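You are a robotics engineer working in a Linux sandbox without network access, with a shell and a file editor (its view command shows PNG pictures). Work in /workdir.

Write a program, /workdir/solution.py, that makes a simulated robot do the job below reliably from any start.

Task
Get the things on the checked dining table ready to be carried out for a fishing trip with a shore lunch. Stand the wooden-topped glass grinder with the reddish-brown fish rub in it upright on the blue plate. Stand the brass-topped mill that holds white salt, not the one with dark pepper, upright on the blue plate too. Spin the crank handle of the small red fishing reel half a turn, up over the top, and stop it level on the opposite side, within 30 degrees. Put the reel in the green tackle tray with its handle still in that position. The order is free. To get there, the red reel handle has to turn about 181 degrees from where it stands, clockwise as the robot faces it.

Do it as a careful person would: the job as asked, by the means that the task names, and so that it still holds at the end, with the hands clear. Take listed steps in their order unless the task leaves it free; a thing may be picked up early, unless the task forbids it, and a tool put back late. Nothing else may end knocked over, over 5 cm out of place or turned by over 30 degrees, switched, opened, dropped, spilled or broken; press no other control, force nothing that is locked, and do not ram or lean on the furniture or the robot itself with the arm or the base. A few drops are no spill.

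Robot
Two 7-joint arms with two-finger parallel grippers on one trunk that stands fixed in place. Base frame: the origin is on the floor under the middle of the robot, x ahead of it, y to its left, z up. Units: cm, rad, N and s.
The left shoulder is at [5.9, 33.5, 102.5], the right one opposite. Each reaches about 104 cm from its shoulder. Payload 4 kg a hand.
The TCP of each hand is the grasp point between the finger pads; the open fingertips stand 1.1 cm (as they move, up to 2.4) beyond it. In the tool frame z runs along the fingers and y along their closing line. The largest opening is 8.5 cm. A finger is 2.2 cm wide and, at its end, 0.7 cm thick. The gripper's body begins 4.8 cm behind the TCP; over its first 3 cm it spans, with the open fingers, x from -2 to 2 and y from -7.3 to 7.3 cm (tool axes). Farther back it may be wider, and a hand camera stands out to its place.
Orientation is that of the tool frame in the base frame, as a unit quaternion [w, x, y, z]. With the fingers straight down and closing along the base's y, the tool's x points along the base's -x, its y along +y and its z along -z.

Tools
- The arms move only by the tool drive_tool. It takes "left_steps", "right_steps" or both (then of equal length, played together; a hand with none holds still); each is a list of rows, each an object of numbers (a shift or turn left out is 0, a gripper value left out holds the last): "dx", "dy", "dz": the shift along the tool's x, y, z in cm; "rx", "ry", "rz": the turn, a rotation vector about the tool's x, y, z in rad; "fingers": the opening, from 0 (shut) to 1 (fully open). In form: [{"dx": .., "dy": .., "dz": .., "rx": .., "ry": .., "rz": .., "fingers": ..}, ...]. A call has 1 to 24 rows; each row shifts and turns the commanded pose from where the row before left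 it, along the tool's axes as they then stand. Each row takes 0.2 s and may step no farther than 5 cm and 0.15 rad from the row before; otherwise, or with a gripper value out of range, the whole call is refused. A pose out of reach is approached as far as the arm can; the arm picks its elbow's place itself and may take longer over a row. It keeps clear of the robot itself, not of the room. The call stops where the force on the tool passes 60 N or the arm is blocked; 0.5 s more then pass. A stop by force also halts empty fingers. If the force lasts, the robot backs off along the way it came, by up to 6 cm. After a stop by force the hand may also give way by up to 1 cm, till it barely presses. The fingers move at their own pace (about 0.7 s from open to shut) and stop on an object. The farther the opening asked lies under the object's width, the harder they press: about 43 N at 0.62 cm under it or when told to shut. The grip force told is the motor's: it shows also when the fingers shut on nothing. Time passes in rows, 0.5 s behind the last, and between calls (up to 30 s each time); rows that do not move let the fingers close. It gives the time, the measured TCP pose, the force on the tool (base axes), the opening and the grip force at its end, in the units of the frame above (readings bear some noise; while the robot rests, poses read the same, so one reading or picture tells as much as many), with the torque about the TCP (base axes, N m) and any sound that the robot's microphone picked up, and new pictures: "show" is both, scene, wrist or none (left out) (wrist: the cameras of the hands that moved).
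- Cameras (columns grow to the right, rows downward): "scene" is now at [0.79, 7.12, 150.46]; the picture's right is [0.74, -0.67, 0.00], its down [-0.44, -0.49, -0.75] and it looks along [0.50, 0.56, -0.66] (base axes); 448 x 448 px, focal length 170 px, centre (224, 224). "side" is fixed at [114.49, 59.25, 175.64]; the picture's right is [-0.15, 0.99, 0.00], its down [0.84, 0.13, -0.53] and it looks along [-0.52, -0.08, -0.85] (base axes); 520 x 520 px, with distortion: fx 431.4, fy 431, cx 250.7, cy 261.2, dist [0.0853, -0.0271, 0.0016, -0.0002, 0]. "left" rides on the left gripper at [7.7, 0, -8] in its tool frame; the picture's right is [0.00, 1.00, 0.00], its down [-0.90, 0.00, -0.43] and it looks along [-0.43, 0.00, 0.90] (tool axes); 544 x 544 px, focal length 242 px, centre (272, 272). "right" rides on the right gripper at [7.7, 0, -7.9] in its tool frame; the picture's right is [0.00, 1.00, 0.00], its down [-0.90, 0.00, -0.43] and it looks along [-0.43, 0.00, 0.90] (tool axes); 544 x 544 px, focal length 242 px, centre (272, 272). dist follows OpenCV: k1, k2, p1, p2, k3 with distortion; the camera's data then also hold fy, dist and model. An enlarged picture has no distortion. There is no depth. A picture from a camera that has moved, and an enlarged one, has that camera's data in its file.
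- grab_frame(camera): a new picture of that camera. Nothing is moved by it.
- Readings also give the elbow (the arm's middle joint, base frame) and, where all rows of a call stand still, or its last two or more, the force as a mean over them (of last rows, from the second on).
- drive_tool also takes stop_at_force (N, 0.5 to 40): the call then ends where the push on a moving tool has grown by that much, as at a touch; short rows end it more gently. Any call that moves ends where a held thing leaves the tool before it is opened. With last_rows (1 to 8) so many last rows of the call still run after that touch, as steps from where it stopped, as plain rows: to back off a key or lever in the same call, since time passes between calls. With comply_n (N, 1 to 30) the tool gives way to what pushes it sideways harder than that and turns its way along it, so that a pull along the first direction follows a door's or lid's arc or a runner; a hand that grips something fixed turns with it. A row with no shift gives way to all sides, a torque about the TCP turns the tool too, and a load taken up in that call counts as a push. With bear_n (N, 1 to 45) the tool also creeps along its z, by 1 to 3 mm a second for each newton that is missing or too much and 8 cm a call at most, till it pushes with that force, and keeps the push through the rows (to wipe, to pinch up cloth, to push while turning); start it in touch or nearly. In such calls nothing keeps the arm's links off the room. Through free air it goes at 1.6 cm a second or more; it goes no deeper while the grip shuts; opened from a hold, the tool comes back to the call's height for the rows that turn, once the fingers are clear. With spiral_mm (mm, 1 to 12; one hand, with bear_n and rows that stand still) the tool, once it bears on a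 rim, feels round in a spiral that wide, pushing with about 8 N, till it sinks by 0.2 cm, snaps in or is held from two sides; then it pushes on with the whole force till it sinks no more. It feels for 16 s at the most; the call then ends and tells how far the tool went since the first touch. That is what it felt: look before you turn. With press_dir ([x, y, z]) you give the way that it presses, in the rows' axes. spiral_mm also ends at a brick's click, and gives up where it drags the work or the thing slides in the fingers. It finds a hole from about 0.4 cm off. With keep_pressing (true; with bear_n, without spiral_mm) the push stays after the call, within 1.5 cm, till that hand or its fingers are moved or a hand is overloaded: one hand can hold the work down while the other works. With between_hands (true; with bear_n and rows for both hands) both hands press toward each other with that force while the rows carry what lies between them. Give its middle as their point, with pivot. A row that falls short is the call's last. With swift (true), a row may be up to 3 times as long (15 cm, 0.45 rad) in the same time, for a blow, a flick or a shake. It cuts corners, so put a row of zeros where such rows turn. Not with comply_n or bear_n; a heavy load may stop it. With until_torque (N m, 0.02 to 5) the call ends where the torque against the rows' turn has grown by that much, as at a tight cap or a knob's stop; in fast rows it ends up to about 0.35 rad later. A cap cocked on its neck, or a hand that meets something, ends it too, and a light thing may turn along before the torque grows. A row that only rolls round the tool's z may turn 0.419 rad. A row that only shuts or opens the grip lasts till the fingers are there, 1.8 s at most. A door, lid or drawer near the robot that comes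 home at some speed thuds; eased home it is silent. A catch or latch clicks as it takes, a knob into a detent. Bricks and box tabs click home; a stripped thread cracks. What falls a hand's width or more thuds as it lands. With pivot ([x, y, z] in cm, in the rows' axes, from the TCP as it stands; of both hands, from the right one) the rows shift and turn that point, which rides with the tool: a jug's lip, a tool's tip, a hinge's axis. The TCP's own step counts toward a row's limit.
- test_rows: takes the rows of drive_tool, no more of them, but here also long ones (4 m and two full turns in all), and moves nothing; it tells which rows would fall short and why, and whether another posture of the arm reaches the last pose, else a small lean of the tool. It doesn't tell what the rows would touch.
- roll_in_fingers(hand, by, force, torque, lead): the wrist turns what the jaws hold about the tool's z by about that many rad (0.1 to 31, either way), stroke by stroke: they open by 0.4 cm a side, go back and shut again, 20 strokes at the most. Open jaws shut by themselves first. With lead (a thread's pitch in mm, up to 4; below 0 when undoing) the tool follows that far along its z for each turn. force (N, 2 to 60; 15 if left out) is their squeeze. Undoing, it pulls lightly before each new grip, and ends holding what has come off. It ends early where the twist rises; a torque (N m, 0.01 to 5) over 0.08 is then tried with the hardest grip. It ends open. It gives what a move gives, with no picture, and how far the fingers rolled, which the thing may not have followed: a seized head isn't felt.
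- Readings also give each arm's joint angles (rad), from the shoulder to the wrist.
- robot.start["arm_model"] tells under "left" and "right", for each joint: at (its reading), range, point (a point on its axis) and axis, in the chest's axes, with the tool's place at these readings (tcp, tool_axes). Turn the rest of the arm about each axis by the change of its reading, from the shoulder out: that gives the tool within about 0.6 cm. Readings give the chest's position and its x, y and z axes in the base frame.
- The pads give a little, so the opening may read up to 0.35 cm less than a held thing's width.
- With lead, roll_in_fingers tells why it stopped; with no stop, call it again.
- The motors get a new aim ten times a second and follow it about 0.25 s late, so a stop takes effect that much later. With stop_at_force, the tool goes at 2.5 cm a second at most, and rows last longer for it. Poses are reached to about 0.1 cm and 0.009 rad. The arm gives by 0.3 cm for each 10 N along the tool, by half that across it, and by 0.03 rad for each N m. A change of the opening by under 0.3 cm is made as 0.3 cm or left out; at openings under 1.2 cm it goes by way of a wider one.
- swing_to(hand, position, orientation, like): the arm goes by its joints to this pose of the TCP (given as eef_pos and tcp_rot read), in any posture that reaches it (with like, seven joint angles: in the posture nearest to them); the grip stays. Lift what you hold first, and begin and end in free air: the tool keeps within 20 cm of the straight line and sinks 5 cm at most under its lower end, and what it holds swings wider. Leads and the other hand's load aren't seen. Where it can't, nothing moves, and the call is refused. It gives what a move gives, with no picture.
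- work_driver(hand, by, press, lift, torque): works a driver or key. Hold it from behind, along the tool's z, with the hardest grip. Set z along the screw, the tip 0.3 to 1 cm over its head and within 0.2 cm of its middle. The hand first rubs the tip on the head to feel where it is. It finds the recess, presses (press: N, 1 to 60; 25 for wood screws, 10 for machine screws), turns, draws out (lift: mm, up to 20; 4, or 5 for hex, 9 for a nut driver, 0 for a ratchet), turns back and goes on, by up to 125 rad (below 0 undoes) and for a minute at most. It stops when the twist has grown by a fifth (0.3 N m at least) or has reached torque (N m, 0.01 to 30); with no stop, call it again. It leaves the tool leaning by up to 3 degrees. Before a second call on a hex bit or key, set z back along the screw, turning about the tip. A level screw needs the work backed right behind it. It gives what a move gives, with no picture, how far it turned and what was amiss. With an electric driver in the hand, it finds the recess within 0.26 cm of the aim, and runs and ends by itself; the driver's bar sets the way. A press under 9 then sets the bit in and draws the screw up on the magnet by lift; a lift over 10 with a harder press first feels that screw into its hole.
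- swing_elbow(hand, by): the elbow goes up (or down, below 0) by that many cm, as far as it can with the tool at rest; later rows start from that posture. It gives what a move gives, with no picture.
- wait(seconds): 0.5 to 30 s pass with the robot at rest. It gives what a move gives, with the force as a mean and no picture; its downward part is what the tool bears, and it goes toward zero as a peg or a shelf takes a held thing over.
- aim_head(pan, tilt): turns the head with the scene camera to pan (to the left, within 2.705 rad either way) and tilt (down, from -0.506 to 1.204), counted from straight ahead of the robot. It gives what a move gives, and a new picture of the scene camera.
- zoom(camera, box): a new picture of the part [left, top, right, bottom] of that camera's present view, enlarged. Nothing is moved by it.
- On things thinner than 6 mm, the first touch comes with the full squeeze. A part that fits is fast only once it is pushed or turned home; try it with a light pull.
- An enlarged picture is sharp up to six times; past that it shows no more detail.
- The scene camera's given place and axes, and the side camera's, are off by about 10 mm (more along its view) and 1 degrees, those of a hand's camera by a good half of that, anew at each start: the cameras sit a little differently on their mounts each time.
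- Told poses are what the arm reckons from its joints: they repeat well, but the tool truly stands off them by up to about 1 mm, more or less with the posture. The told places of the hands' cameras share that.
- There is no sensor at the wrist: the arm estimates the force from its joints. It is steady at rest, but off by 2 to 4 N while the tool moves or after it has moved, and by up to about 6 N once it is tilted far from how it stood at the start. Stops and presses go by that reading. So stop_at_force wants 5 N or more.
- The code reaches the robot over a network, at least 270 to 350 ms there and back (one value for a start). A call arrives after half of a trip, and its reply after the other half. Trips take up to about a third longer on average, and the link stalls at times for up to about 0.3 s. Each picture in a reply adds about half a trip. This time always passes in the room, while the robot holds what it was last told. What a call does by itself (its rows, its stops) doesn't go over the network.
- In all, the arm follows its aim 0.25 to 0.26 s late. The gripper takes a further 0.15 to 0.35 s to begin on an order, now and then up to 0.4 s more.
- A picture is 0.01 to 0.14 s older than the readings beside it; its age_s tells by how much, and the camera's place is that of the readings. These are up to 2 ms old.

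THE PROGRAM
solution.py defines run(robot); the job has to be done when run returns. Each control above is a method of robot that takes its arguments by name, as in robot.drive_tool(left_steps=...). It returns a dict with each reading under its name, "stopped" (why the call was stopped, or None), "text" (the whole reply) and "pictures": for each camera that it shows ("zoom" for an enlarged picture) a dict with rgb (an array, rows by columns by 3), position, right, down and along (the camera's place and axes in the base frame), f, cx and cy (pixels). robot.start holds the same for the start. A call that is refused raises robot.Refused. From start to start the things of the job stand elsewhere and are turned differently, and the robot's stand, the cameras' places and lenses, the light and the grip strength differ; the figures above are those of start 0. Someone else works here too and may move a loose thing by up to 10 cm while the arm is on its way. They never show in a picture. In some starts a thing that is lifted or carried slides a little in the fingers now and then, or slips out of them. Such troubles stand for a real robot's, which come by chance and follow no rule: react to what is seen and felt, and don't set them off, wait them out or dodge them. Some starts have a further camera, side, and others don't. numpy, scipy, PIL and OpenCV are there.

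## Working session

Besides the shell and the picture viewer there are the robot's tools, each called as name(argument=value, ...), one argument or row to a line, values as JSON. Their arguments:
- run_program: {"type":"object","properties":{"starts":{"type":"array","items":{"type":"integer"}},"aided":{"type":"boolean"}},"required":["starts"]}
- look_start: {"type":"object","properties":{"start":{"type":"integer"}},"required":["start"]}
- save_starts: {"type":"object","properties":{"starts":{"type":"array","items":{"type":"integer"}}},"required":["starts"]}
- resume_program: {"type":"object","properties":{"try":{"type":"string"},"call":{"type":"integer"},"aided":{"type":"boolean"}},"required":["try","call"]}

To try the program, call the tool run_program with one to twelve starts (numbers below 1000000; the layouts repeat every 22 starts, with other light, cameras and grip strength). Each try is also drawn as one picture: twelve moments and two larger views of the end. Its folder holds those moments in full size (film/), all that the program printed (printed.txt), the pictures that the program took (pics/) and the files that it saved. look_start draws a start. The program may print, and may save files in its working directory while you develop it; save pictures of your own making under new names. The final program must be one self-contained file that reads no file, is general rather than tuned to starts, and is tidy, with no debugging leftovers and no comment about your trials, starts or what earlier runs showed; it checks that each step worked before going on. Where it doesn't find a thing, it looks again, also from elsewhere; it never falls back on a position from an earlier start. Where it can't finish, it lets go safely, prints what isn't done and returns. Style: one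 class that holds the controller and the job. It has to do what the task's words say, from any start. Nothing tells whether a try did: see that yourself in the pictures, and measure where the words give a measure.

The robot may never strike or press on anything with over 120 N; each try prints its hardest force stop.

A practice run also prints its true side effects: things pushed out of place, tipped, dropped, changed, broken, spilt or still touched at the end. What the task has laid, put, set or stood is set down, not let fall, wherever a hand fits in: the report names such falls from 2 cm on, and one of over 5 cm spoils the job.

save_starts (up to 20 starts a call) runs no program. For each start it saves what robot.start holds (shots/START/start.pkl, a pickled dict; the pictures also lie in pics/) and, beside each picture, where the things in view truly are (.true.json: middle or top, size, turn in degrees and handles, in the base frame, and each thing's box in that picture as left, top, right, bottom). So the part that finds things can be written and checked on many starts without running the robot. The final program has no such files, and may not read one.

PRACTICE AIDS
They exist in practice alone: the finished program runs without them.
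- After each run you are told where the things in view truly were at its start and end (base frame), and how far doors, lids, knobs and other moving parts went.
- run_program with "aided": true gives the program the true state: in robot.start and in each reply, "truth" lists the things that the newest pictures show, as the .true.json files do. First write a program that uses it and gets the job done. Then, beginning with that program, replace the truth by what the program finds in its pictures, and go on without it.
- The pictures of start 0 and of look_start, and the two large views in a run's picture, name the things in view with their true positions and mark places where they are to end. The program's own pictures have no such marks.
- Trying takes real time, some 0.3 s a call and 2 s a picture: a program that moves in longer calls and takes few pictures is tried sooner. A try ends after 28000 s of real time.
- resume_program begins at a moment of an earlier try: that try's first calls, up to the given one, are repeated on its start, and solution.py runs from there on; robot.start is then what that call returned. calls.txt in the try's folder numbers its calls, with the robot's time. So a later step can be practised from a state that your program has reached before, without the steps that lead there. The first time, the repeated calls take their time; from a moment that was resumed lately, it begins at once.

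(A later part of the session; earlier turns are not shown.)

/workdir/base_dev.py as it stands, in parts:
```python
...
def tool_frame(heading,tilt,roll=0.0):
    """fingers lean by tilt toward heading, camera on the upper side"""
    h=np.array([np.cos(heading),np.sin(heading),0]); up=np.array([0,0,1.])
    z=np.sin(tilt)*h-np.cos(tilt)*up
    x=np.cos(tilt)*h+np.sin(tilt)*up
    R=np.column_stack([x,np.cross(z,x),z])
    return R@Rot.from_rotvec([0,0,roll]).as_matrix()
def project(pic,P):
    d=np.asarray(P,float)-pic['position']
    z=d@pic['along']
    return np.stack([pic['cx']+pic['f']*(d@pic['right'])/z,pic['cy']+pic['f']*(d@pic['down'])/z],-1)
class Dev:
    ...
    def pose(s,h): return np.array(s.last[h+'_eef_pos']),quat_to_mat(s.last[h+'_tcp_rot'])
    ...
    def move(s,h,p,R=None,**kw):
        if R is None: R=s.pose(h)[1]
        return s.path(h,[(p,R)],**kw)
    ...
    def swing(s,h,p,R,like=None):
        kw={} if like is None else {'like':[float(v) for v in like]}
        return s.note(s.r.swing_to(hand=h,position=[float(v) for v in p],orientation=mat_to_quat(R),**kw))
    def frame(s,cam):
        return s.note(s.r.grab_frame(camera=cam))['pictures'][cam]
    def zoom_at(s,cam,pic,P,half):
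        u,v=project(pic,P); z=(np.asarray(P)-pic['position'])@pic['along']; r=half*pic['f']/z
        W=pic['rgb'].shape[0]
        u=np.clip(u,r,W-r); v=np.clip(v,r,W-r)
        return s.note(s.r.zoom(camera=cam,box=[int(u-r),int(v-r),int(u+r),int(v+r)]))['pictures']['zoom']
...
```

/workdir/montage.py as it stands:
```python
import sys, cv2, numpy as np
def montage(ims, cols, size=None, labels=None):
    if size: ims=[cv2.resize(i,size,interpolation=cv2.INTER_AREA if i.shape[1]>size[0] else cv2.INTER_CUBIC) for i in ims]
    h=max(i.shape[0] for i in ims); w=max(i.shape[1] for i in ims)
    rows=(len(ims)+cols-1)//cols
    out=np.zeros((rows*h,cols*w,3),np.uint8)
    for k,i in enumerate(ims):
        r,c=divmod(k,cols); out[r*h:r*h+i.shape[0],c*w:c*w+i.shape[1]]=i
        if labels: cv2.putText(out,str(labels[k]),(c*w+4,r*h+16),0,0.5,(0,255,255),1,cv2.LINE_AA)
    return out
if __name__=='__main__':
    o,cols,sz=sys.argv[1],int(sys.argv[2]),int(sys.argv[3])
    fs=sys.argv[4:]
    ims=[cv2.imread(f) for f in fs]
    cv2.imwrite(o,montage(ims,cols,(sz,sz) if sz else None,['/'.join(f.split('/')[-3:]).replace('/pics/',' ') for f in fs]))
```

View /workdir/v/a.png

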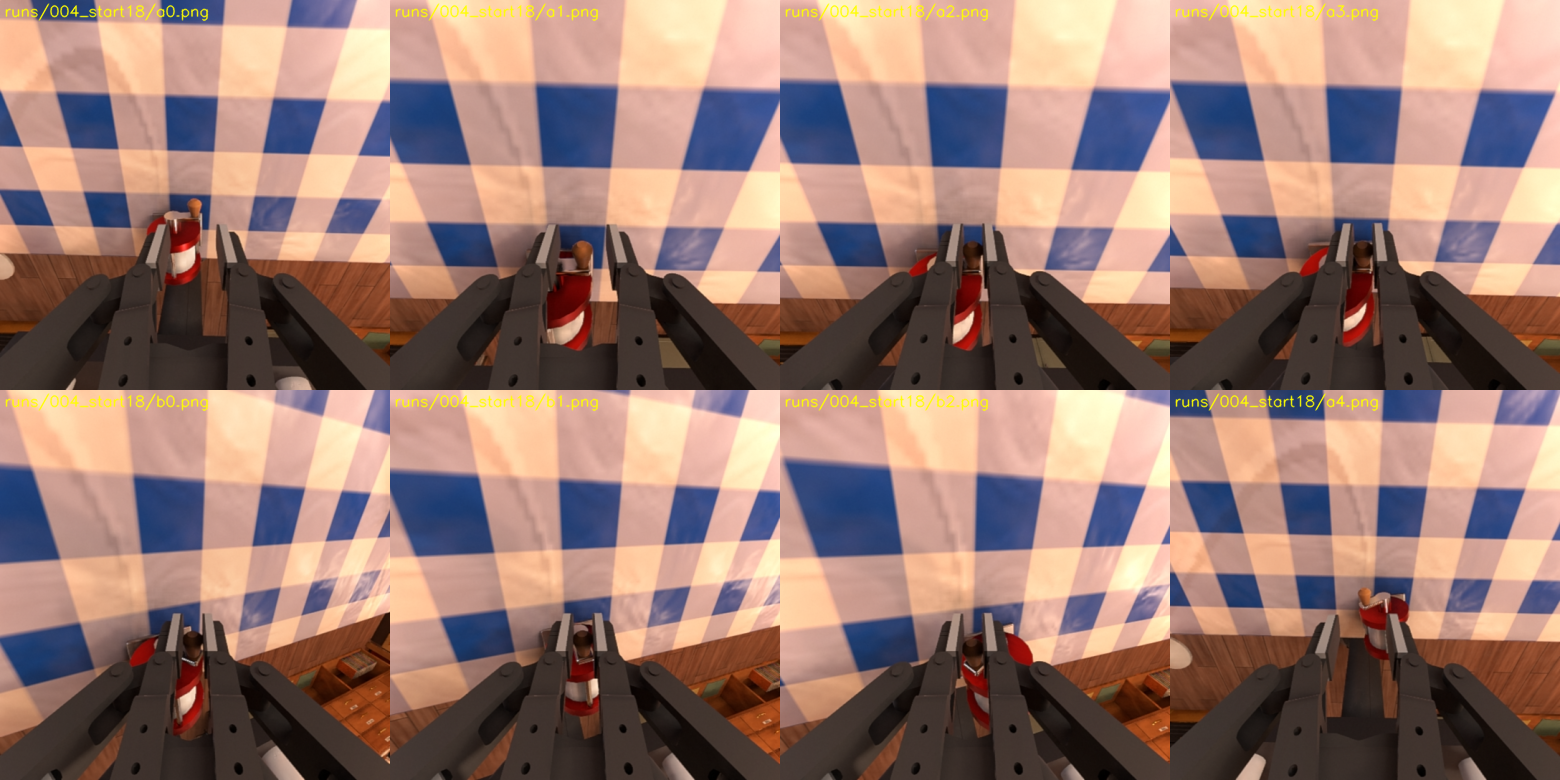

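```bash
cd /workdir; cat base_dev.py > solution.py; cat >> solution.py <<'E'
SH={'left':np.array([5.9,33.5,102.5]),'right':np.array([5.9,-33.5,102.5])}
def unit(a): return np.array([np.cos(a),np.sin(a),0])
def run(robot):
    d=Dev(robot)
    pic=robot.start['pictures']['scene']
    pan=robot.start['head pan, tilt'][0]
    W=unit(pan)*85
    up=np.array([0,0,1.])
    az={h:np.arctan2(*(W-SH[h])[1::-1]) for h in SH}
    def camera_pose(h,a,r,z,heading,tilt):
        R=tool_frame(heading,tilt); c=SH[h]+r*unit(a); c[2]=z
        return c-R@np.array([7.7,0,-8]),R
    def like(h,a): return [a*(-1 if h=='left' else 1),0.2,0,1.8,0,0.5,0]
    sign={'left':1,'right':-1}
    park={}
    for h in SH:
        p,R=d.pose(h); d.move(h,[p[0],p[1],max(p[2],110)])
    for h in SH:
        a=az[h]+sign[h]*0.75
        park[h]=camera_pose(h,a,45,124,a-sign[h]*0.6,0.75)
        r=d.swing(h,*park[h],like=like(h,a)); print(h,r['time'],r[h+'_joint angles'],r['stopped'])
    views=[]
    for h in SH:
        s=sign[h]
        for k,(da,r,z,dh,tilt) in enumerate([(0.75,45,124,0.15,0.75),(0.65,66,120,-0.35,0.6),(0.3,42,116,0.15,0.95),(0.25,66,126,0.25,0.5),(-0.1,68,118,0.35,0.65),(-0.1,46,126,0.0,0.75)]):
            P=camera_pose(h,az[h]+s*da,r,z,az[h]+s*dh,tilt)
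            rep=d.move(h,*P,step=4.8,turn=0.14)
            print(h,k,rep['time'],np.round(d.pose(h)[0]-P[0],2),rep[h+'_joint angles'])
            pic=d.frame(h); views.append((h,pic,d.pose(h)))
        d.move(h,*park[h],step=4.8,turn=0.14)
    pic=d.frame('scene'); views.append(('scene',pic,None))
    views.append(('scenezoom',d.zoom_at('scene',pic,W+76*up,55),None))
    pickle.dump((views,d.truth),open('survey.pkl','wb'))
E
```

```text
(no output)
```

run_program(
  starts=[0,1,3,4],
  aided=true,
)

```text
start 0: the program ran to its end; ended at 69 s after 32 calls; force stops 0; side effects: none; picture: runs/006_start0/film.png
truly, at the start (base frame, cm): spice grinder middle [55.0, 65.8, 81.8], turned 151.0 degrees; enamel plate middle [21.0, 89.9, 77.1], turned -137.0 degrees; brass salt mill middle [48.5, 91.2, 82.7], turned 37.0 degrees; red reel handle middle [56.3, 49.1, 80.0], turned to 88.9 degrees (shut 0.0, open 360.0); casting reel middle [59.0, 52.8, 79.3], turned -26.0 degrees; sorting tray middle [90.9, 33.0, 77.5], turned -31.0 degrees; pack of napkins middle [64.1, 77.7, 87.4], turned 42.0 degrees; pack of napkins middle [62.8, 79.0, 87.4], turned 42.0 degrees; candle glass middle [68.2, 66.1, 79.6], turned 45.0 degrees; napkin holder middle [62.2, 78.3, 84.5], turned 42.0 degrees; salt grinder middle [57.7, 85.4, 81.8], turned 65.0 degrees; pepper grinder middle [61.4, 89.7, 81.8], turned 65.0 degrees; mill stand middle [51.4, 93.4, 77.0], turned 37.0 degrees; brass pepper mill middle [54.3, 95.6, 82.7], turned 37.0 degrees
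truly, at the end (base frame, cm): spice grinder middle [55.0, 65.8, 81.8], turned 151.0 degrees; enamel plate middle [21.0, 89.9, 77.1], turned -137.0 degrees; brass salt mill middle [48.5, 91.2, 82.7], turned 37.0 degrees; red reel handle middle [56.3, 49.1, 80.0], turned to 88.9 degrees (shut 0.0, open 360.0); casting reel middle [59.0, 52.8, 79.3], turned -26.0 degrees; sorting tray middle [90.9, 33.0, 77.5], turned -31.0 degrees
truly, parts that move: red reel handle turns from 0 (shut) to 360 (open) degrees: 88.9 at the start, 88.9 to 88.9 on the way, 88.9 at the end
left 14.5 [-0.384, -0.072, 1.265, 1.883, -0.684, 0.935, 1.3] None
right 18.8 [1.262, -0.113, 1.272, 1.895, -0.641, 0.92, 1.272] None
left 0 19.8 [-0.02 -0.01 -0.02] [-0.38, -0.061, 1.285, 1.88, -0.7, 0.953, 1.325]
left 1 23.4 [0.04 0.02 0.08] [-1.108, 0.794, 0.953, 0.908, -1.234, 1.693, 1.559]
left 2 27.7 [-0.04  0.03  0.08] [-0.208, -0.14, 0.742, 2.414, -2.098, 0.176, 2.335]
left 3 31.8 [ 0.07 -0.13 -0.06] [1.705, -0.681, 1.787, 1.136, -2.238, -1.33, 2.667]
left 4 35.1 [-0.05  0.25 -0.01] [2.274, -0.693, 2.079, 1.34, -1.937, -1.157, 1.932]
left 5 38.7 [ 0.07 -0.22 -0.1 ] [1.124, -0.443, 0.988, 1.946, -2.162, -0.963, 2.155]
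right 0 42.8 [ 0.01 -0.04 -0.02] [1.251, -0.12, 1.248, 1.899, -0.623, 0.902, 1.26]
right 1 45.6 [ 0.01 -0.01 -0.01] [0.518, 0.791, 0.972, 0.923, -1.23, 1.707, 1.569]
right 2 49.8 [ 0.05  0.13 -0.17] [1.342, -0.14, 0.672, 2.438, -2.197, 0.192, 2.431]
right 3 57.4 [ 0.01  0.05 -0.1 ] [-1.726, -0.702, -1.693, 1.101, -1.004, 1.435, 0.571]
right 4 61.8 [-0.02 -0.05  0.07] [-1.405, -0.572, -2.407, 1.323, -0.131, 0.768, -0.4]
right 5 64.2 [ 0.03  0.   -0.03] [-1.086, 0.18, -2.419, 1.918, 0.428, 0.651, -0.457]

start 1: the program ran to its end; ended at 58 s after 32 calls; force stops 0; side effects: none; picture: runs/006_start1/film.png
truly, at the start (base frame, cm): spice grinder middle [81.4, 4.4, 81.8], turned 12.0 degrees; enamel plate middle [66.7, 39.9, 77.1], turned -143.0 degrees; brass salt mill middle [95.0, 26.3, 82.7], turned -8.0 degrees; red reel handle middle [90.4, -20.2, 80.0], turned to 88.9 degrees (shut 0.0, open 360.0); casting reel middle [92.1, -16.0, 79.3], turned -11.0 degrees; sorting tray middle [72.6, -29.7, 77.5], turned 5.0 degrees
truly, at the end (base frame, cm): spice grinder middle [81.4, 4.4, 81.8], turned 12.0 degrees; enamel plate middle [66.7, 39.9, 77.1], turned -143.0 degrees; brass salt mill middle [95.0, 26.3, 82.7], turned -8.0 degrees; red reel handle middle [90.4, -20.2, 80.0], turned to 88.9 degrees (shut 0.0, open 360.0); casting reel middle [92.1, -16.0, 79.3], turned -11.0 degrees; sorting tray middle [72.6, -29.7, 77.5], turned 5.0 degrees
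truly, parts that move: red reel handle turns from 0 (shut) to 360 (open) degrees: 88.9 at the start, 88.9 to 88.9 on the way, 88.9 at the end
left 8.6 [0.422, -0.091, 1.292, 1.887, -0.66, 0.929, 1.29] None
right 14.3 [0.394, -0.045, 0.998, 1.883, -0.721, 0.967, 1.337] None
left 0 15.3 [-0.04 -0.07  0.02] [0.424, -0.091, 1.297, 1.887, -0.665, 0.934, 1.293]
left 1 18.1 [-0.07  0.03 -0.06] [-0.333, 0.798, 0.972, 0.908, -1.236, 1.709, 1.566]
left 2 22.3 [ 0.1  -0.08 -0.13] [0.543, -0.138, 0.721, 2.429, -2.173, 0.188, 2.414]
left 3 25.9 [-0.01 -0.07 -0.03] [2.463, -0.679, 1.778, 1.145, -2.246, -1.33, 2.672]
left 4 29.1 [0.16 0.24 0.05] [3.049, -0.67, 2.105, 1.363, -1.948, -1.133, 1.915]
left 5 32.0 [ 0.01 -0.06  0.  ] [1.888, -0.457, 0.97, 1.95, -2.161, -0.974, 2.155]
right 0 36.7 [ 0.   -0.02 -0.01] [0.389, -0.038, 1.005, 1.883, -0.733, 0.979, 1.347]
right 1 39.1 [0.01 0.07 0.07] [-0.066, 0.754, 0.819, 0.922, -1.126, 1.639, 1.552]
right 2 43.0 [-0.01  0.02 -0.04] [0.695, -0.127, 0.593, 2.426, -2.016, 0.22, 2.258]
right 3 47.6 [ 0.03 -0.09  0.06] [0.557, 0.419, 0.461, 1.133, -0.264, 1.136, 0.169]
right 4 50.9 [ 0.08 -0.07 -0.03] [1.173, 0.527, 0.609, 1.354, 0.012, 0.756, -0.517]
right 5 53.9 [-0.12  0.23 -0.09] [1.401, -0.195, 0.538, 1.948, 0.487, 0.677, -0.557]

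start 3: the program ran to its end; ended at 56 s after 32 calls; force stops 0; side effects: none; picture: runs/006_start3/film.png
truly, at the start (base frame, cm): spice grinder middle [100.4, 24.3, 81.8], turned 98.0 degrees; enamel plate middle [66.0, 12.4, 77.1], turned -77.0 degrees; brass salt mill middle [98.8, 13.5, 82.7], turned -8.0 degrees; red reel handle middle [64.4, -20.6, 80.0], turned to 88.9 degrees (shut 0.0, open 360.0); casting reel middle [66.8, -16.8, 79.3], turned -21.0 degrees; sorting tray middle [96.1, -42.2, 77.5], turned 121.0 degrees
truly, at the end (base frame, cm): spice grinder middle [100.4, 24.3, 81.8], turned 98.0 degrees; enamel plate middle [66.0, 12.4, 77.1], turned -77.0 degrees; brass salt mill middle [98.8, 13.5, 82.7], turned -8.0 degrees; red reel handle middle [64.4, -20.6, 80.0], turned to 88.9 degrees (shut 0.0, open 360.0); casting reel middle [66.8, -16.8, 79.3], turned -21.0 degrees; sorting tray middle [96.1, -42.2, 77.5], turned 121.0 degrees
truly, parts that move: red reel handle turns from 0 (shut) to 360 (open) degrees: 88.9 at the start, 88.9 to 88.9 on the way, 88.9 at the end
left 8.2 [0.991, -0.407, 1.316, 1.888, -0.099, 0.759, 0.764] None
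right 14.4 [0.372, -0.059, 1.152, 1.887, -0.705, 0.955, 1.33] None
left 0 15.3 [-0.01  0.01  0.02] [0.993, -0.407, 1.318, 1.888, -0.098, 0.759, 0.766]
left 1 18.6 [ 0.04 -0.13  0.11] [2.192, -0.89, 1.948, 0.923, 0.346, 1.342, 0.911]
left 2 21.6 [-0.06  0.15 -0.17] [1.178, -0.262, 1.056, 2.435, -0.124, -0.096, 0.398]
left 3 24.4 [ 0.04 -0.16  0.12] [0.67, 0.487, 0.895, 1.134, -0.532, 1.204, 0.33]
left 4 26.9 [-0.02  0.02  0.07] [1.278, 0.641, 1.052, 1.363, -0.419, 0.803, -0.22]
left 5 31.3 [ 0.03 -0.02 -0.11] [2.754, 0.262, 2.456, 1.957, -0.372, 0.656, 0.298]
right 0 35.9 [-0.01 -0.02  0.02] [0.368, -0.052, 1.161, 1.885, -0.719, 0.967, 1.339]
right 1 38.3 [-0.04 -0.03 -0.12] [-0.236, 0.775, 0.885, 0.911, -1.169, 1.669, 1.552]
right 2 42.2 [ 0.04  0.02 -0.09] [0.625, -0.136, 0.702, 2.431, -2.103, 0.211, 2.353]
right 3 46.1 [ 0.08  0.01 -0.07] [2.59, -0.661, 1.812, 1.148, -2.265, -1.314, 2.674]
right 4 49.0 [ 0.15 -0.77  0.44] [3.063, -0.935, 1.581, 1.36, -1.576, -1.504, 1.852]
right 5 51.2 [ 0.06 -0.14 -0.09] [2.456, -0.812, 0.885, 1.967, -1.81, -1.497, 1.887]

start 4: the program ran to its end; ended at 63 s after 32 calls; force stops 0; side effects: none; picture: runs/006_start4/film.png
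truly, at the start (base frame, cm): spice grinder middle [25.8, 106.4, 81.8], turned -66.0 degrees; enamel plate middle [31.8, 83.3, 77.1], turned 130.0 degrees; brass salt mill middle [45.7, 101.2, 82.7], turned 37.0 degrees; red reel handle middle [55.5, 63.3, 80.0], turned to 88.9 degrees (shut 0.0, open 360.0); casting reel middle [52.2, 60.2, 79.3], turned 143.0 degrees; sorting tray middle [82.2, 63.0, 77.5], turned -77.0 degrees
truly, at the end (base frame, cm): spice grinder middle [25.8, 106.4, 81.8], turned -66.0 degrees; enamel plate middle [31.8, 83.3, 77.1], turned 130.0 degrees; brass salt mill middle [45.7, 101.2, 82.7], turned 37.0 degrees; red reel handle middle [55.5, 63.3, 80.0], turned to 88.9 degrees (shut 0.0, open 360.0); casting reel middle [52.2, 60.2, 79.3], turned 143.0 degrees; sorting tray middle [82.2, 63.0, 77.5], turned -77.0 degrees
truly, parts that move: red reel handle turns from 0 (shut) to 360 (open) degrees: 88.9 at the start, 88.9 to 88.9 on the way, 88.9 at the end
left 11.5 [-1.592, -0.003, 0.396, 1.868, -0.764, 0.976, 1.353] None
right 15.7 [1.44, -0.133, 1.276, 1.899, -0.611, 0.902, 1.25] None
left 0 16.8 [-0.04  0.03  0.07] [-1.593, -0.002, 0.4, 1.861, -0.768, 0.988, 1.363]
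left 1 19.2 [ 0.03 -0.03  0.03] [-1.628, 0.709, 0.328, 0.874, -0.803, 1.497, 1.426]
left 2 22.7 [ 0.14  0.05 -0.15] [-1.255, -0.07, 0.056, 2.405, -1.993, 0.293, 2.211]
left 3 27.3 [-0.04  0.14  0.05] [-0.955, 0.426, 0.229, 1.096, -0.136, 1.133, 0.089]
left 4 29.8 [0.   0.02 0.08] [-0.326, 0.517, 0.4, 1.325, 0.194, 0.773, -0.661]
left 5 32.3 [-0.05  0.03 -0.04] [-0.257, -0.152, 0.349, 1.925, 0.312, 0.642, -0.379]
right 0 37.0 [-0.03 -0.02 -0.01] [1.426, -0.136, 1.253, 1.901, -0.6, 0.892, 1.232]
right 1 39.8 [ 0.07  0.03 -0.11] [0.672, 0.791, 0.976, 0.929, -1.234, 1.707, 1.569]
right 2 44.0 [-0.01 -0.04 -0.16] [1.508, -0.15, 0.684, 2.442, -2.204, 0.187, 2.442]
right 3 51.6 [-0.08  0.05 -0.07] [-1.564, -0.702, -1.686, 1.11, -1.005, 1.428, 0.574]
right 4 56.4 [ 0.61 -0.46  0.25] [-1.356, -0.527, -2.574, 1.333, 0.007, 0.761, -0.471]
right 5 58.8 [ 0.06 -0.01  0.  ] [-1.166, 0.161, -2.604, 1.92, 0.335, 0.637, -0.367]
```

```bash
cd /workdir; ls runs
```

```text
003_start2
004_start18
005_start18
006_start0
006_start1
006_start3
006_start4
```

```bash
cd /workdir; cat > show_survey.py <<'E'
import pickle,sys,cv2
from montage import montage
v,t=pickle.load(open(sys.argv[1]+'/survey.pkl','rb'))
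idx=[int(a) for a in sys.argv[2:]] or range(len(v))
cv2.imwrite('v/a.png',montage([v[i][1]['rgb'][:,:,::-1] for i in idx],4,(390,390),[f'{i} {v[i][0]}' for i in idx]))
E
python3 show_survey.py runs/006_start1 0 1 2 3 4 5 6 7 9 10 12 13
```

```text
(no output)
```

View /workdir/v/a.png

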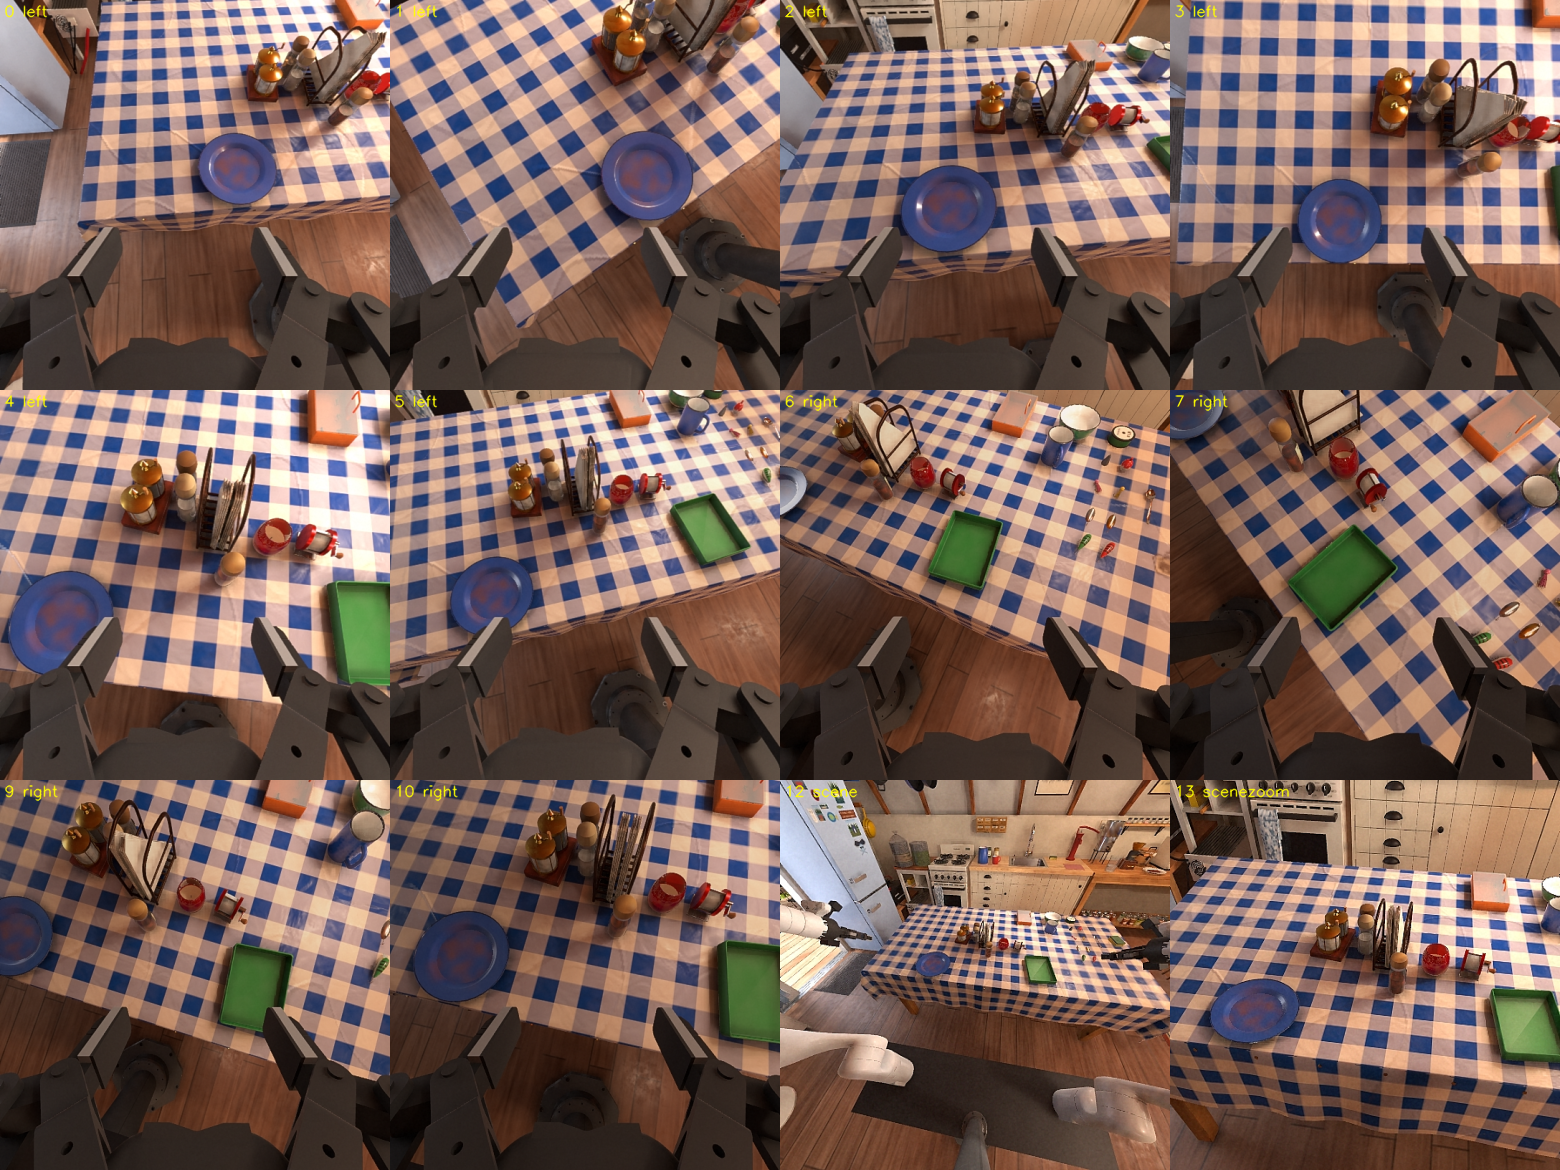

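```bash
cd /workdir; cat > cal_dev.py <<'E'
import pickle,sys,cv2,numpy as np,time
from scipy.spatial.transform import Rotation as Rot
from scipy.optimize import least_squares
from scipy.spatial import cKDTree
from scipy import ndimage as ndi
from montage import montage
class View:
    def __init__(s,cam,pic):
        s.cam=cam; s.rgb=pic['rgb']; s.f=pic['f']; s.c=np.array([pic['cx'],pic['cy']])
        s.p0=np.array(pic['position']); s.R0=np.column_stack([pic['right'],pic['down'],pic['along']]); s.mount(np.zeros(6))
    def mount(s,m):
        s.p=s.p0+s.R0@m[:3]; s.R=s.R0@Rot.from_rotvec(m[3:]).as_matrix()
    def project(s,P):
        d=(np.asarray(P,float)-s.p)@s.R
        return s.c-0.5+s.f*d[...,:2]/np.maximum(d[...,2:],1e-3)
    def rays(s,uv):
        d=(np.asarray(uv,float)-s.c+0.5)/s.f
        return np.concatenate([d,np.ones_like(d[...,:1])],-1)@s.R.T
    def hit(s,uv,z):
        r=s.rays(uv); return s.p+r*((z-s.p[2])/r[...,2:])
    def sample(s,img,P):
        uv=s.project(P).astype(np.float32)
        return cv2.remap(img,uv[...,0],uv[...,1],cv2.INTER_LINEAR)
def grid(x0,x1,y0,y1,res,z):
    X,Y=np.meshgrid(np.arange(x0,x1,res),np.arange(y0,y1,res),indexing='ij')
    return np.stack([X,Y,np.full_like(X,z)],-1)
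def squares(v):
    res=0.2
    G=grid(v.p[0]-60,v.p[0]+100,v.p[1]-90,v.p[1]+90,res,76.)
    f=v.rgb.astype(np.float32)+8
    ok=np.ones(f.shape[:2],np.float32)
    o=v.sample(f,G); ok=v.sample(ok,G)>0.99
    b=(np.log((o[...,2]+1)/(o[...,0]+1))>0.2)&ok
    b=cv2.morphologyEx(b.astype(np.uint8),cv2.MORPH_OPEN,np.ones((3,3),np.uint8))
    edge=ndi.binary_dilation(~ok,iterations=3)
    out=[]
    for c in cv2.findContours(b,cv2.RETR_EXTERNAL,cv2.CHAIN_APPROX_NONE)[0]:
        (cx,cy),(w,h),a=cv2.minAreaRect(c); A=cv2.contourArea(c)
        if not(4<min(w,h)*res and max(w,h)*res<7 and A>0.85*w*h and abs(w-h)*res<0.7) or edge[c[:,0,1],c[:,0,0]].any(): continue
        m=cv2.moments(c); P=G[0,0]+res*np.array([m['m01']/m['m00'],m['m10']/m['m00'],0])
        out.append((*v.project(P),np.sqrt(A)*res))
    return np.array(out)
def calibrate(V,verbose=True):
    cams=sorted({v.cam for v in V})
    S=[squares(v) for v in V]
    if verbose: print([len(s) for s in S],np.median(np.concatenate(S)[:,2]))
    x=np.zeros(6*len(cams)+1); x[-1]=76
    vi=np.concatenate([np.full(len(s),i) for i,s in enumerate(S)])
    def pts(x):
        for v in V: k=cams.index(v.cam); v.mount(x[6*k:6*k+6])
        return np.concatenate([v.hit(s[:,:2],x[-1]) for v,s in zip(V,S)])
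    for gate in (3.0,1.5,0.6):
        P=pts(x); pr=cKDTree(P).query_pairs(gate,output_type='ndarray')
        def res(x):
            P=pts(x); D=np.linalg.norm(P-np.array([v.p for v in V])[vi],axis=1)
            r=(P[pr[:,0]]-P[pr[:,1]])[:,:2]/((D[pr[:,0]]**2+D[pr[:,1]]**2)/2/60**2)[:,None]
            prior=np.r_[np.tile([.5,.5,.5,.01,.01,.01],len(cams)),2.]
            return np.r_[r.ravel()/0.1,(x-np.r_[np.zeros(len(x)-1),76])/prior]
        x=least_squares(res,x,loss='soft_l1',x_scale=np.r_[np.tile([1,1,1,.02,.02,.02],len(cams)),1]).x
        r=res(x)
        if verbose: print(gate,len(pr),np.round(np.median(abs(r))*0.1,3))
    if verbose: print(cams,np.round(x[:-1].reshape(-1,6)*[1,1,1,57.3,57.3,57.3],2),x[-1])
    return x,pts(x)
def load(run):
    raw,truth=pickle.load(open(run+'/survey.pkl','rb'))
    return [View(c,p) for c,p,_ in raw if c in('left','right')],truth
if __name__=='__main__':
    for run in sys.argv[1:]:
        V,truth=load(run); t=time.time()
        x,P=calibrate(V); print(time.time()-t)
        for c in ('left','right'):
            y,_=calibrate([v for v in V if v.cam==c],False); print('  only',c,np.round(y*[1,1,1,57.3,57.3,57.3,1],2))
        # lattice
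        pr=cKDTree(P).query_pairs(13,output_type='ndarray'); d=P[pr[:,0],:2]-P[pr[:,1],:2]; d=d[np.linalg.norm(d,axis=1)>8]
        a=np.angle(np.mean(np.exp(4j*np.arctan2(d[:,1],d[:,0]))))/4; per=np.median(np.linalg.norm(d,axis=1))
        B=per*np.array([[np.cos(a),np.sin(a)],[-np.sin(a),np.cos(a)]]); o=P[np.argmin(np.linalg.norm(P-P.mean(0),axis=1)),:2]
        for it in range(3):
            ij=np.round((P[:,:2]-o)@np.linalg.inv(B)); A=np.c_[ij,np.ones(len(ij))]
            sol=np.linalg.lstsq(A,P[:,:2],rcond=None)[0]; B=sol[:2]; o=sol[2]
        e=np.linalg.norm(A@sol-P[:,:2],axis=1); print('lattice',np.round(B,3).tolist(),np.round(np.percentile(e,[50,90,99]),2))
E
python3 cal_dev.py runs/006_start{0,1,3,4}
```

```text
[46, 35, 41, 47, 32, 45, 35, 28, 43, 28, 28, 41] 4.921381919745713
3.0 1210 0.055
1.5 1210 0.055
0.6 1210 0.055
['left', 'right'] [[-0.1  -0.39 -0.04 -0.31  0.04 -0.25]
 [-0.31  0.08 -1.59 -0.51  0.24  0.37]] 76.08567423734384
0.9419021606445312
  only left [ 2.000e-01 -1.400e-01 -3.100e-01 -2.300e-01  5.000e-02 -2.700e-01
  7.619e+01]
  only right [-5.100e-01  5.000e-02 -1.650e+00 -5.600e-01  2.000e-01  3.800e-01
  7.598e+01]
lattice [[7.719, 7.711], [-7.709, 7.715]] [0.1  0.2  0.34]
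[43, 31, 48, 43, 40, 55, 50, 33, 54, 35, 31, 46] 5.025932749251625
3.0 1630 0.054
1.5 1659 0.054
0.6 1642 0.053
['left', 'right'] [[ 0.34  0.21  0.64 -0.6   0.48 -0.34]
 [ 0.16  0.27  0.78  0.09 -0.57 -0.09]] 75.80712079562866
0.9383811950683594
  only left [ 0.33  0.19  0.78 -0.57  0.52 -0.46 75.65]
  only right [ 0.15  0.27  0.69  0.11 -0.62 -0.09 75.96]
lattice [[10.91, 0.005], [-0.021, 10.896]] [0.11 0.25 0.42]
[49, 43, 37, 44, 36, 44, 44, 35, 41, 33, 34, 64] 4.791659420284375
3.0 1470 0.052
1.5 1470 0.052
0.6 1468 0.051
['left', 'right'] [[-0.4  -0.35 -0.38  0.1  -0.19  0.  ]
 [-0.48 -0.07  0.25  0.47  0.41 -0.31]] 76.11034024041105
0.850271463394165
  only left [-4.500e-01 -3.300e-01 -5.400e-01  1.100e-01 -1.800e-01  6.000e-02
  7.624e+01]
  only right [-0.43  0.    0.39  0.48  0.42 -0.38 75.97]
lattice [[10.932, 0.008], [-0.003, 10.899]] [0.08 0.2  0.4 ]
[36, 30, 35, 40, 39, 51, 36, 24, 38, 25, 22, 28] 5.136146415358503
3.0 938 0.036
1.5 938 0.036
0.6 938 0.036
['left', 'right'] [[-0.29  0.15  1.44 -0.16  0.18  0.31]
 [-0.16  0.41  0.12 -0.03  0.08 -0.43]] 75.87555365620811
0.8447954654693604
  only left [-0.16  0.24  1.48 -0.14  0.16  0.31 75.81]
  only right [-3.000e-01  3.400e-01 -1.000e-01  2.000e-02  9.000e-02 -4.400e-01
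  7.606e+01]
lattice [[7.712, 7.703], [-7.699, 7.701]] [0.07 0.16 0.33]
```

```bash
cd /workdir; cat > fing.py <<'E'
from cal_dev import *
ims=[]
for run in sys.argv[1:]:
    raw,truth=pickle.load(open(run+'/survey.pkl','rb'))
    V,_=load(run); x,P=calibrate(V,False)
    for cam in('left','right'):
        idx=[i for i,v in enumerate(V) if v.cam==cam]
        med=np.median([V[i].rgb for i in idx],0).astype(np.uint8)
        mx=np.max([V[i].rgb for i in idx],0).astype(np.uint8)
        v=V[idx[0]]; p,R=raw[idx[0]][2]
        K=4
        im=cv2.resize(mx,None,fx=K,fy=K,interpolation=cv2.INTER_CUBIC)[:,:,::-1].copy()
        for s in(-1,1):
            pts=np.array([[-1.1,s*4.25,-2.6],[-1.1,s*4.25,1.1],[1.1,s*4.25,1.1],[1.1,s*4.95,1.1],[1.1,s*4.95,-2.6]])
            uv=(v.project(p+pts@R.T)+.5)*K-.5
            cv2.polylines(im,[np.round(uv).astype(np.int32)],False,(0,255,0),1)
        ims.append(np.hstack([im[300*K:410*K,100*K:195*K],im[300*K:410*K,350*K:445*K]]))
cv2.imwrite('v/a.png',montage(ims,2))
E
python3 fing.py runs/006_start{0,4}
```

```text
(no output)
```

View /workdir/v/a.png

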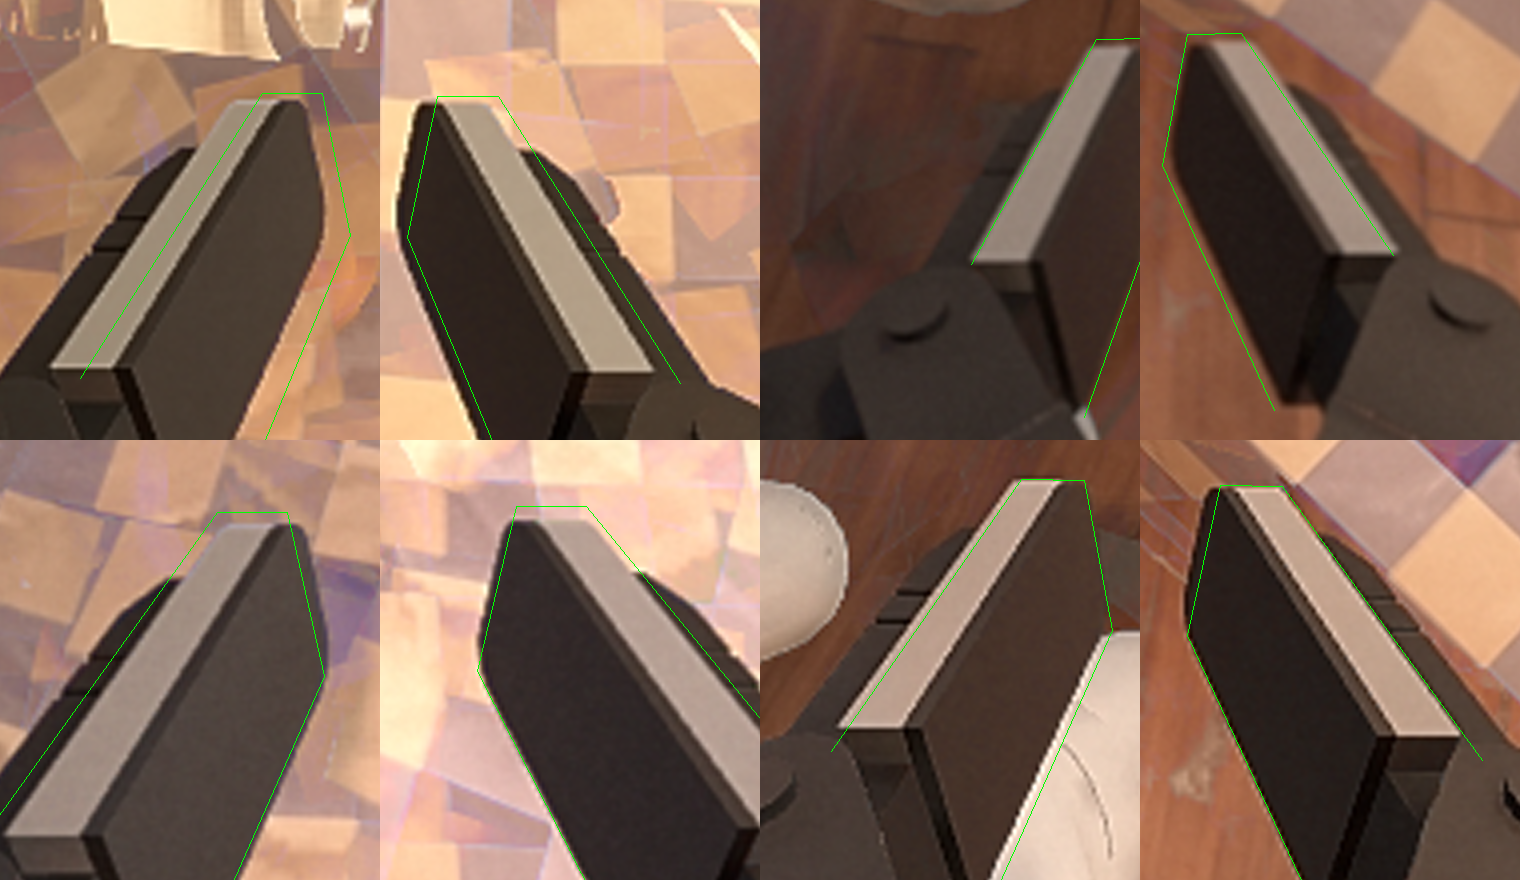

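```bash
cd /workdir; cat > hull_dev.py <<'E'
from cal_dev import *
def lattice(P):
    pr=cKDTree(P).query_pairs(13,output_type='ndarray'); d=P[pr[:,0],:2]-P[pr[:,1],:2]; d=d[np.linalg.norm(d,axis=1)>8]
    a=np.angle(np.mean(np.exp(4j*np.arctan2(d[:,1],d[:,0]))))/4; per=np.median(np.linalg.norm(d,axis=1))
    B=per*np.array([[np.cos(a),np.sin(a)],[-np.sin(a),np.cos(a)]]); o=P[np.argmin(np.linalg.norm(P-P.mean(0),axis=1)),:2]
    for it in range(3):
        ij=np.round((P[:,:2]-o)@np.linalg.inv(B)); A=np.c_[ij,np.ones(len(ij))]
        sol=np.linalg.lstsq(A,P[:,:2],rcond=None)[0]; B=sol[:2]; o=sol[2]
    return B,o,ij.min(0)-.25,ij.max(0)+.25
def cloth(v,L,z):
    B,o,lo,hi=L; H,W=v.rgb.shape[:2]
    uv=np.stack(np.meshgrid(np.arange(W),np.arange(H)),-1)
    down=v.rays(uv)[...,2]<-0.05
    ij=(v.hit(uv,z)[...,:2]-o)@np.linalg.inv(B)
    on=down&np.all((ij>lo)&(ij<hi),-1)
    fr=np.abs(ij-np.round(ij))
    k=(fr<0.25).sum(-1); sure=np.all(np.abs(fr-.25)>0.05,-1)
    return k,on,sure
if __name__=='__main__':
  for run in sys.argv[1:]:
    V,truth=load(run); x,P=calibrate(V,False); L=lattice(P); print(L[2:])
    ims=[]
    for v in V:
        k,on,sure=cloth(v,L,x[-1]); on[320:]=False
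        f=np.log(cv2.GaussianBlur(v.rgb.astype(np.float32),(0,0),0.8)+6)
        col=np.array([np.median(f[(k==i)&on&sure],0) for i in range(3)])
        print(v.cam,np.round(np.exp(col)-6).astype(int).tolist())
        d=f-col[k]
        ims.append(np.hstack([np.clip(128+200*np.stack([d.mean(-1)*.4,2*(d[...,0]-d[...,1]),2*(d[...,2]-d[...,1])],-1)[...,[j,j,j]],0,255)*(on&sure)[...,None] for j in range(3)])[:330].astype(np.uint8))
    cv2.imwrite('v/a.png',np.vstack([ims[i] for i in (2,4,9)]))
E
python3 hull_dev.py runs/006_start1
```

```text
(array([-2.25, -9.25]), array([5.25, 6.25]))
left [[240, 191, 157], [182, 149, 144], [61, 74, 119]]
left [[227, 178, 146], [170, 139, 135], [48, 66, 112]]
left [[207, 160, 133], [157, 130, 125], [56, 66, 107]]
left [[223, 176, 146], [173, 143, 139], [46, 66, 115]]
left [[240, 192, 159], [191, 157, 151], [56, 75, 126]]
left [[220, 174, 143], [173, 143, 135], [55, 67, 111]]
right [[221, 171, 128], [181, 139, 121], [54, 66, 97]]
right [[200, 154, 120], [157, 123, 110], [40, 59, 87]]
right [[173, 129, 105], [135, 109, 99], [48, 58, 81]]
right [[184, 136, 105], [149, 114, 103], [40, 53, 82]]
right [[156, 114, 87], [117, 90, 81], [37, 44, 68]]
right [[170, 129, 100], [129, 104, 94], [39, 49, 75]]
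```

View /workdir/v/a.png

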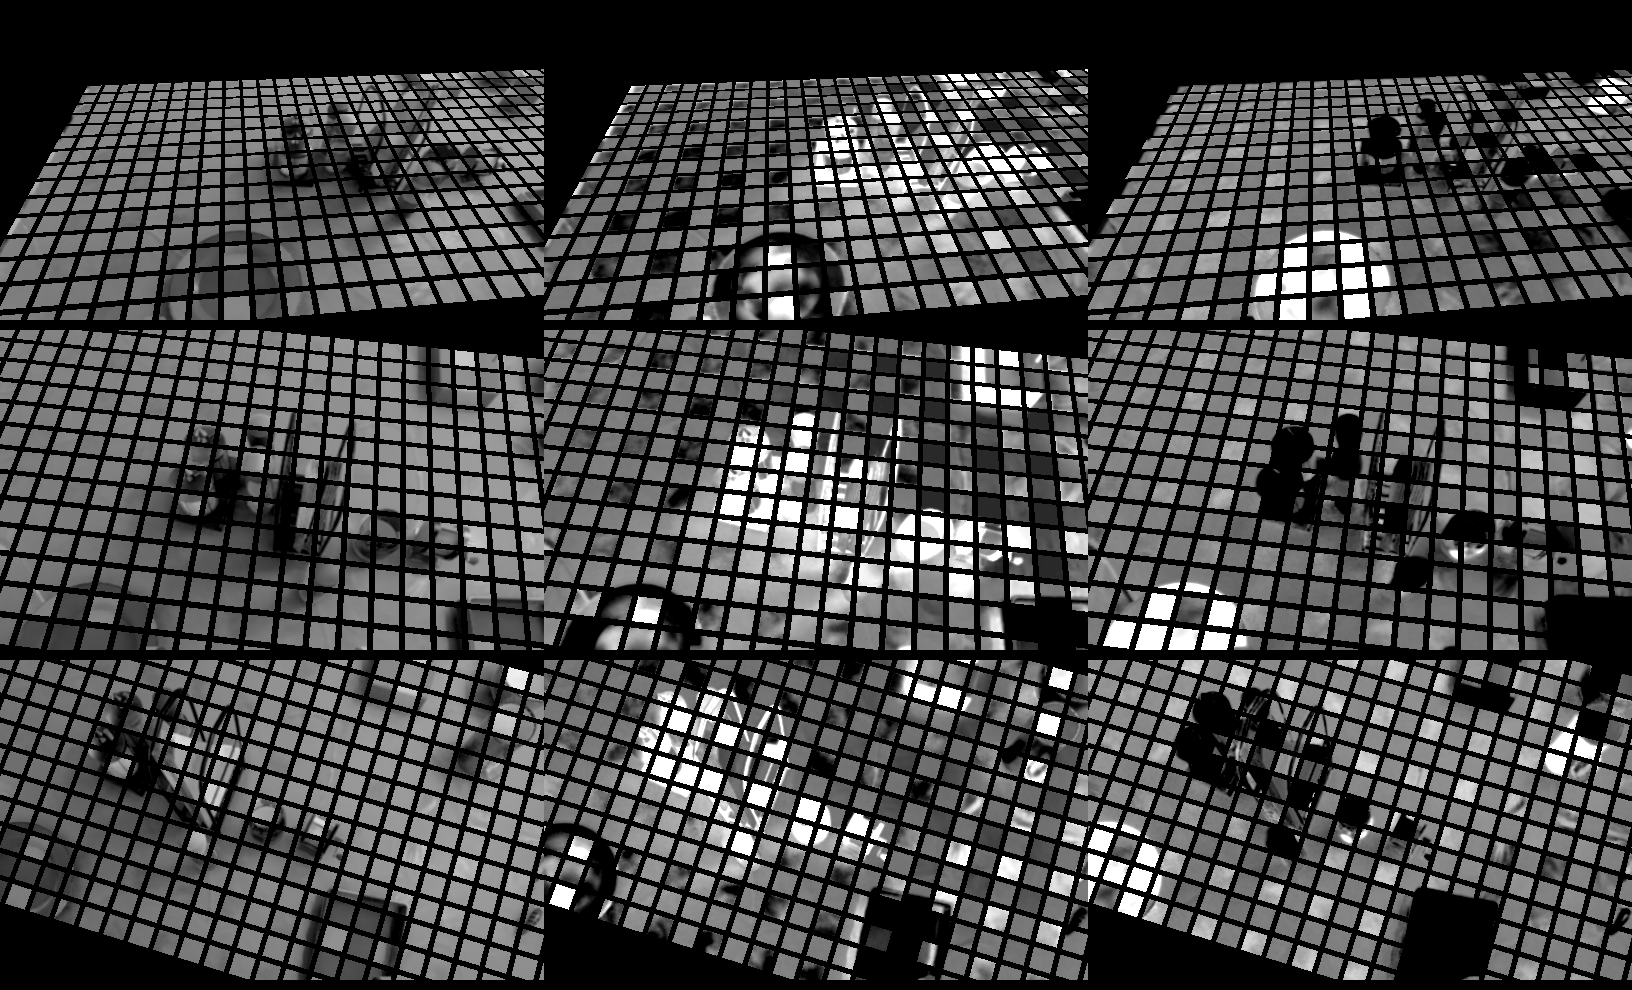

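```bash
cd /workdir; cat > hull2.py <<'E'
from hull_dev import *
def hull(V,L,z0,thr=0.045):
    res=0.5; B,o,lo,hi=L
    G=grid(-20,170,-110,170,res,z0)
    ij=(G[...,:2]-o)@np.linalg.inv(B); fr=np.abs(ij-np.round(ij))
    k=(fr<0.25).sum(-1); sure=np.all(np.abs(fr-.25)>0.035,-1); on=np.all((ij>lo-.5)&(ij<hi+.5),-1)
    frees=[];seens=[];dbg=[]
    for v in V:
        ok=np.ones(v.rgb.shape[:2],np.float32); ok[300:]=0
        ok=(v.sample(ok,G)>.99)&on
        f=np.log(v.sample(cv2.GaussianBlur(v.rgb.astype(np.float32),(0,0),0.7),G)+40)
        col=np.array([np.median(f[(k==i)&ok&sure],0) for i in range(3)],np.float32)
        w=(sure&ok).astype(np.float32)
        box=lambda a:cv2.blur(a,(11,11))
        n=box(w)+1e-6
        m=col[k]
        mean=lambda a:box(a*w[...,None])/n[...,None]
        mf,mm=mean(f),mean(m)
        vf=(mean(f*f)-mf*mf).mean(-1); vm=(mean(m*m)-mm*mm).mean(-1); c=(mean(f*m)-mf*mm).mean(-1)
        ncc=c/np.sqrt(np.maximum(vf*vm,1e-9))
        good=(ncc>0.85)&(vf<2.2*vm)&(vf>0.3*vm)&(box(ok.astype(np.float32))>.95)
        free=cv2.dilate(good.astype(np.uint8),np.ones((9,9),np.uint8))>0
        frees.append(free); seens.append(ok)
        im=np.clip(np.exp(f)-40,0,255).astype(np.uint8); im[~free]=im[~free]//2+np.array([0,100,0],np.uint8); dbg.append(im[140:290,80:380,::-1])
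    H=np.zeros(G.shape[:2],np.float32); alive=on.copy()
    for z in np.arange(0.5,25,1.0):
        nf=np.zeros(H.shape); ns=np.zeros(H.shape)
        for v,free,ok in zip(V,frees,seens):
            s=(v.p[2]-z0)/(v.p[2]-z0-z); c=(v.p[:2]-G[0,0,:2])/res
            M=np.array([[s,0,c[1]*(1-s)],[0,s,c[0]*(1-s)]])
            wa=lambda a:cv2.warpAffine(a.astype(np.uint8),M,H.shape[::-1],flags=cv2.INTER_NEAREST|cv2.WARP_INVERSE_MAP)
            nf+=wa(free); ns+=wa(ok)
        occ=(nf<=0.15*ns)
        alive&=occ|(z<2)
        H[alive&occ]=z+.5
    return G,H,dbg
if __name__=='__main__':
  out=[]
  for run in sys.argv[1:]:
    V,truth=load(run); x,P=calibrate(V,False); L=lattice(P); t=time.time()
    G,H,dbg=hull(V,L,x[-1]); print(time.time()-t)
    im=cv2.applyColorMap((H*10).astype(np.uint8),cv2.COLORMAP_JET)
    im=cv2.resize(im,None,fx=3,fy=3,interpolation=cv2.INTER_NEAREST)
    for n,t in truth.items():
        if 'size' in t:
            c=(np.array(t['centre'][:2])-G[0,0,:2])*6
            b=cv2.boxPoints(((c[0],c[1]),(t['size'][0]*6,t['size'][1]*6),t['yaw']))[:,::-1]
            cv2.polylines(im,[np.round(b).astype(np.int32)],True,(255,255,255),1)
    c=np.array(truth['spice grinder']['centre'][:2])*0+( [85,5] if truth['brass salt mill']['centre'][0]>80 else [60,70]); c=((c-G[0,0,:2])*6).astype(int)
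    out.append(im[c[0]-250:c[0]+230,c[1]-390:c[1]+390])
    if run.endswith('1'): D=montage([dbg[i] for i in (2,4,6,9)],4,(390,195))
  cv2.imwrite('v/a.png',np.vstack([montage(out,2),D]))
E
python3 hull2.py runs/006_start{0,1,3,4}
```

```text
0.7985756397247314
0.7537045478820801
0.7528986930847168
0.728893518447876
```

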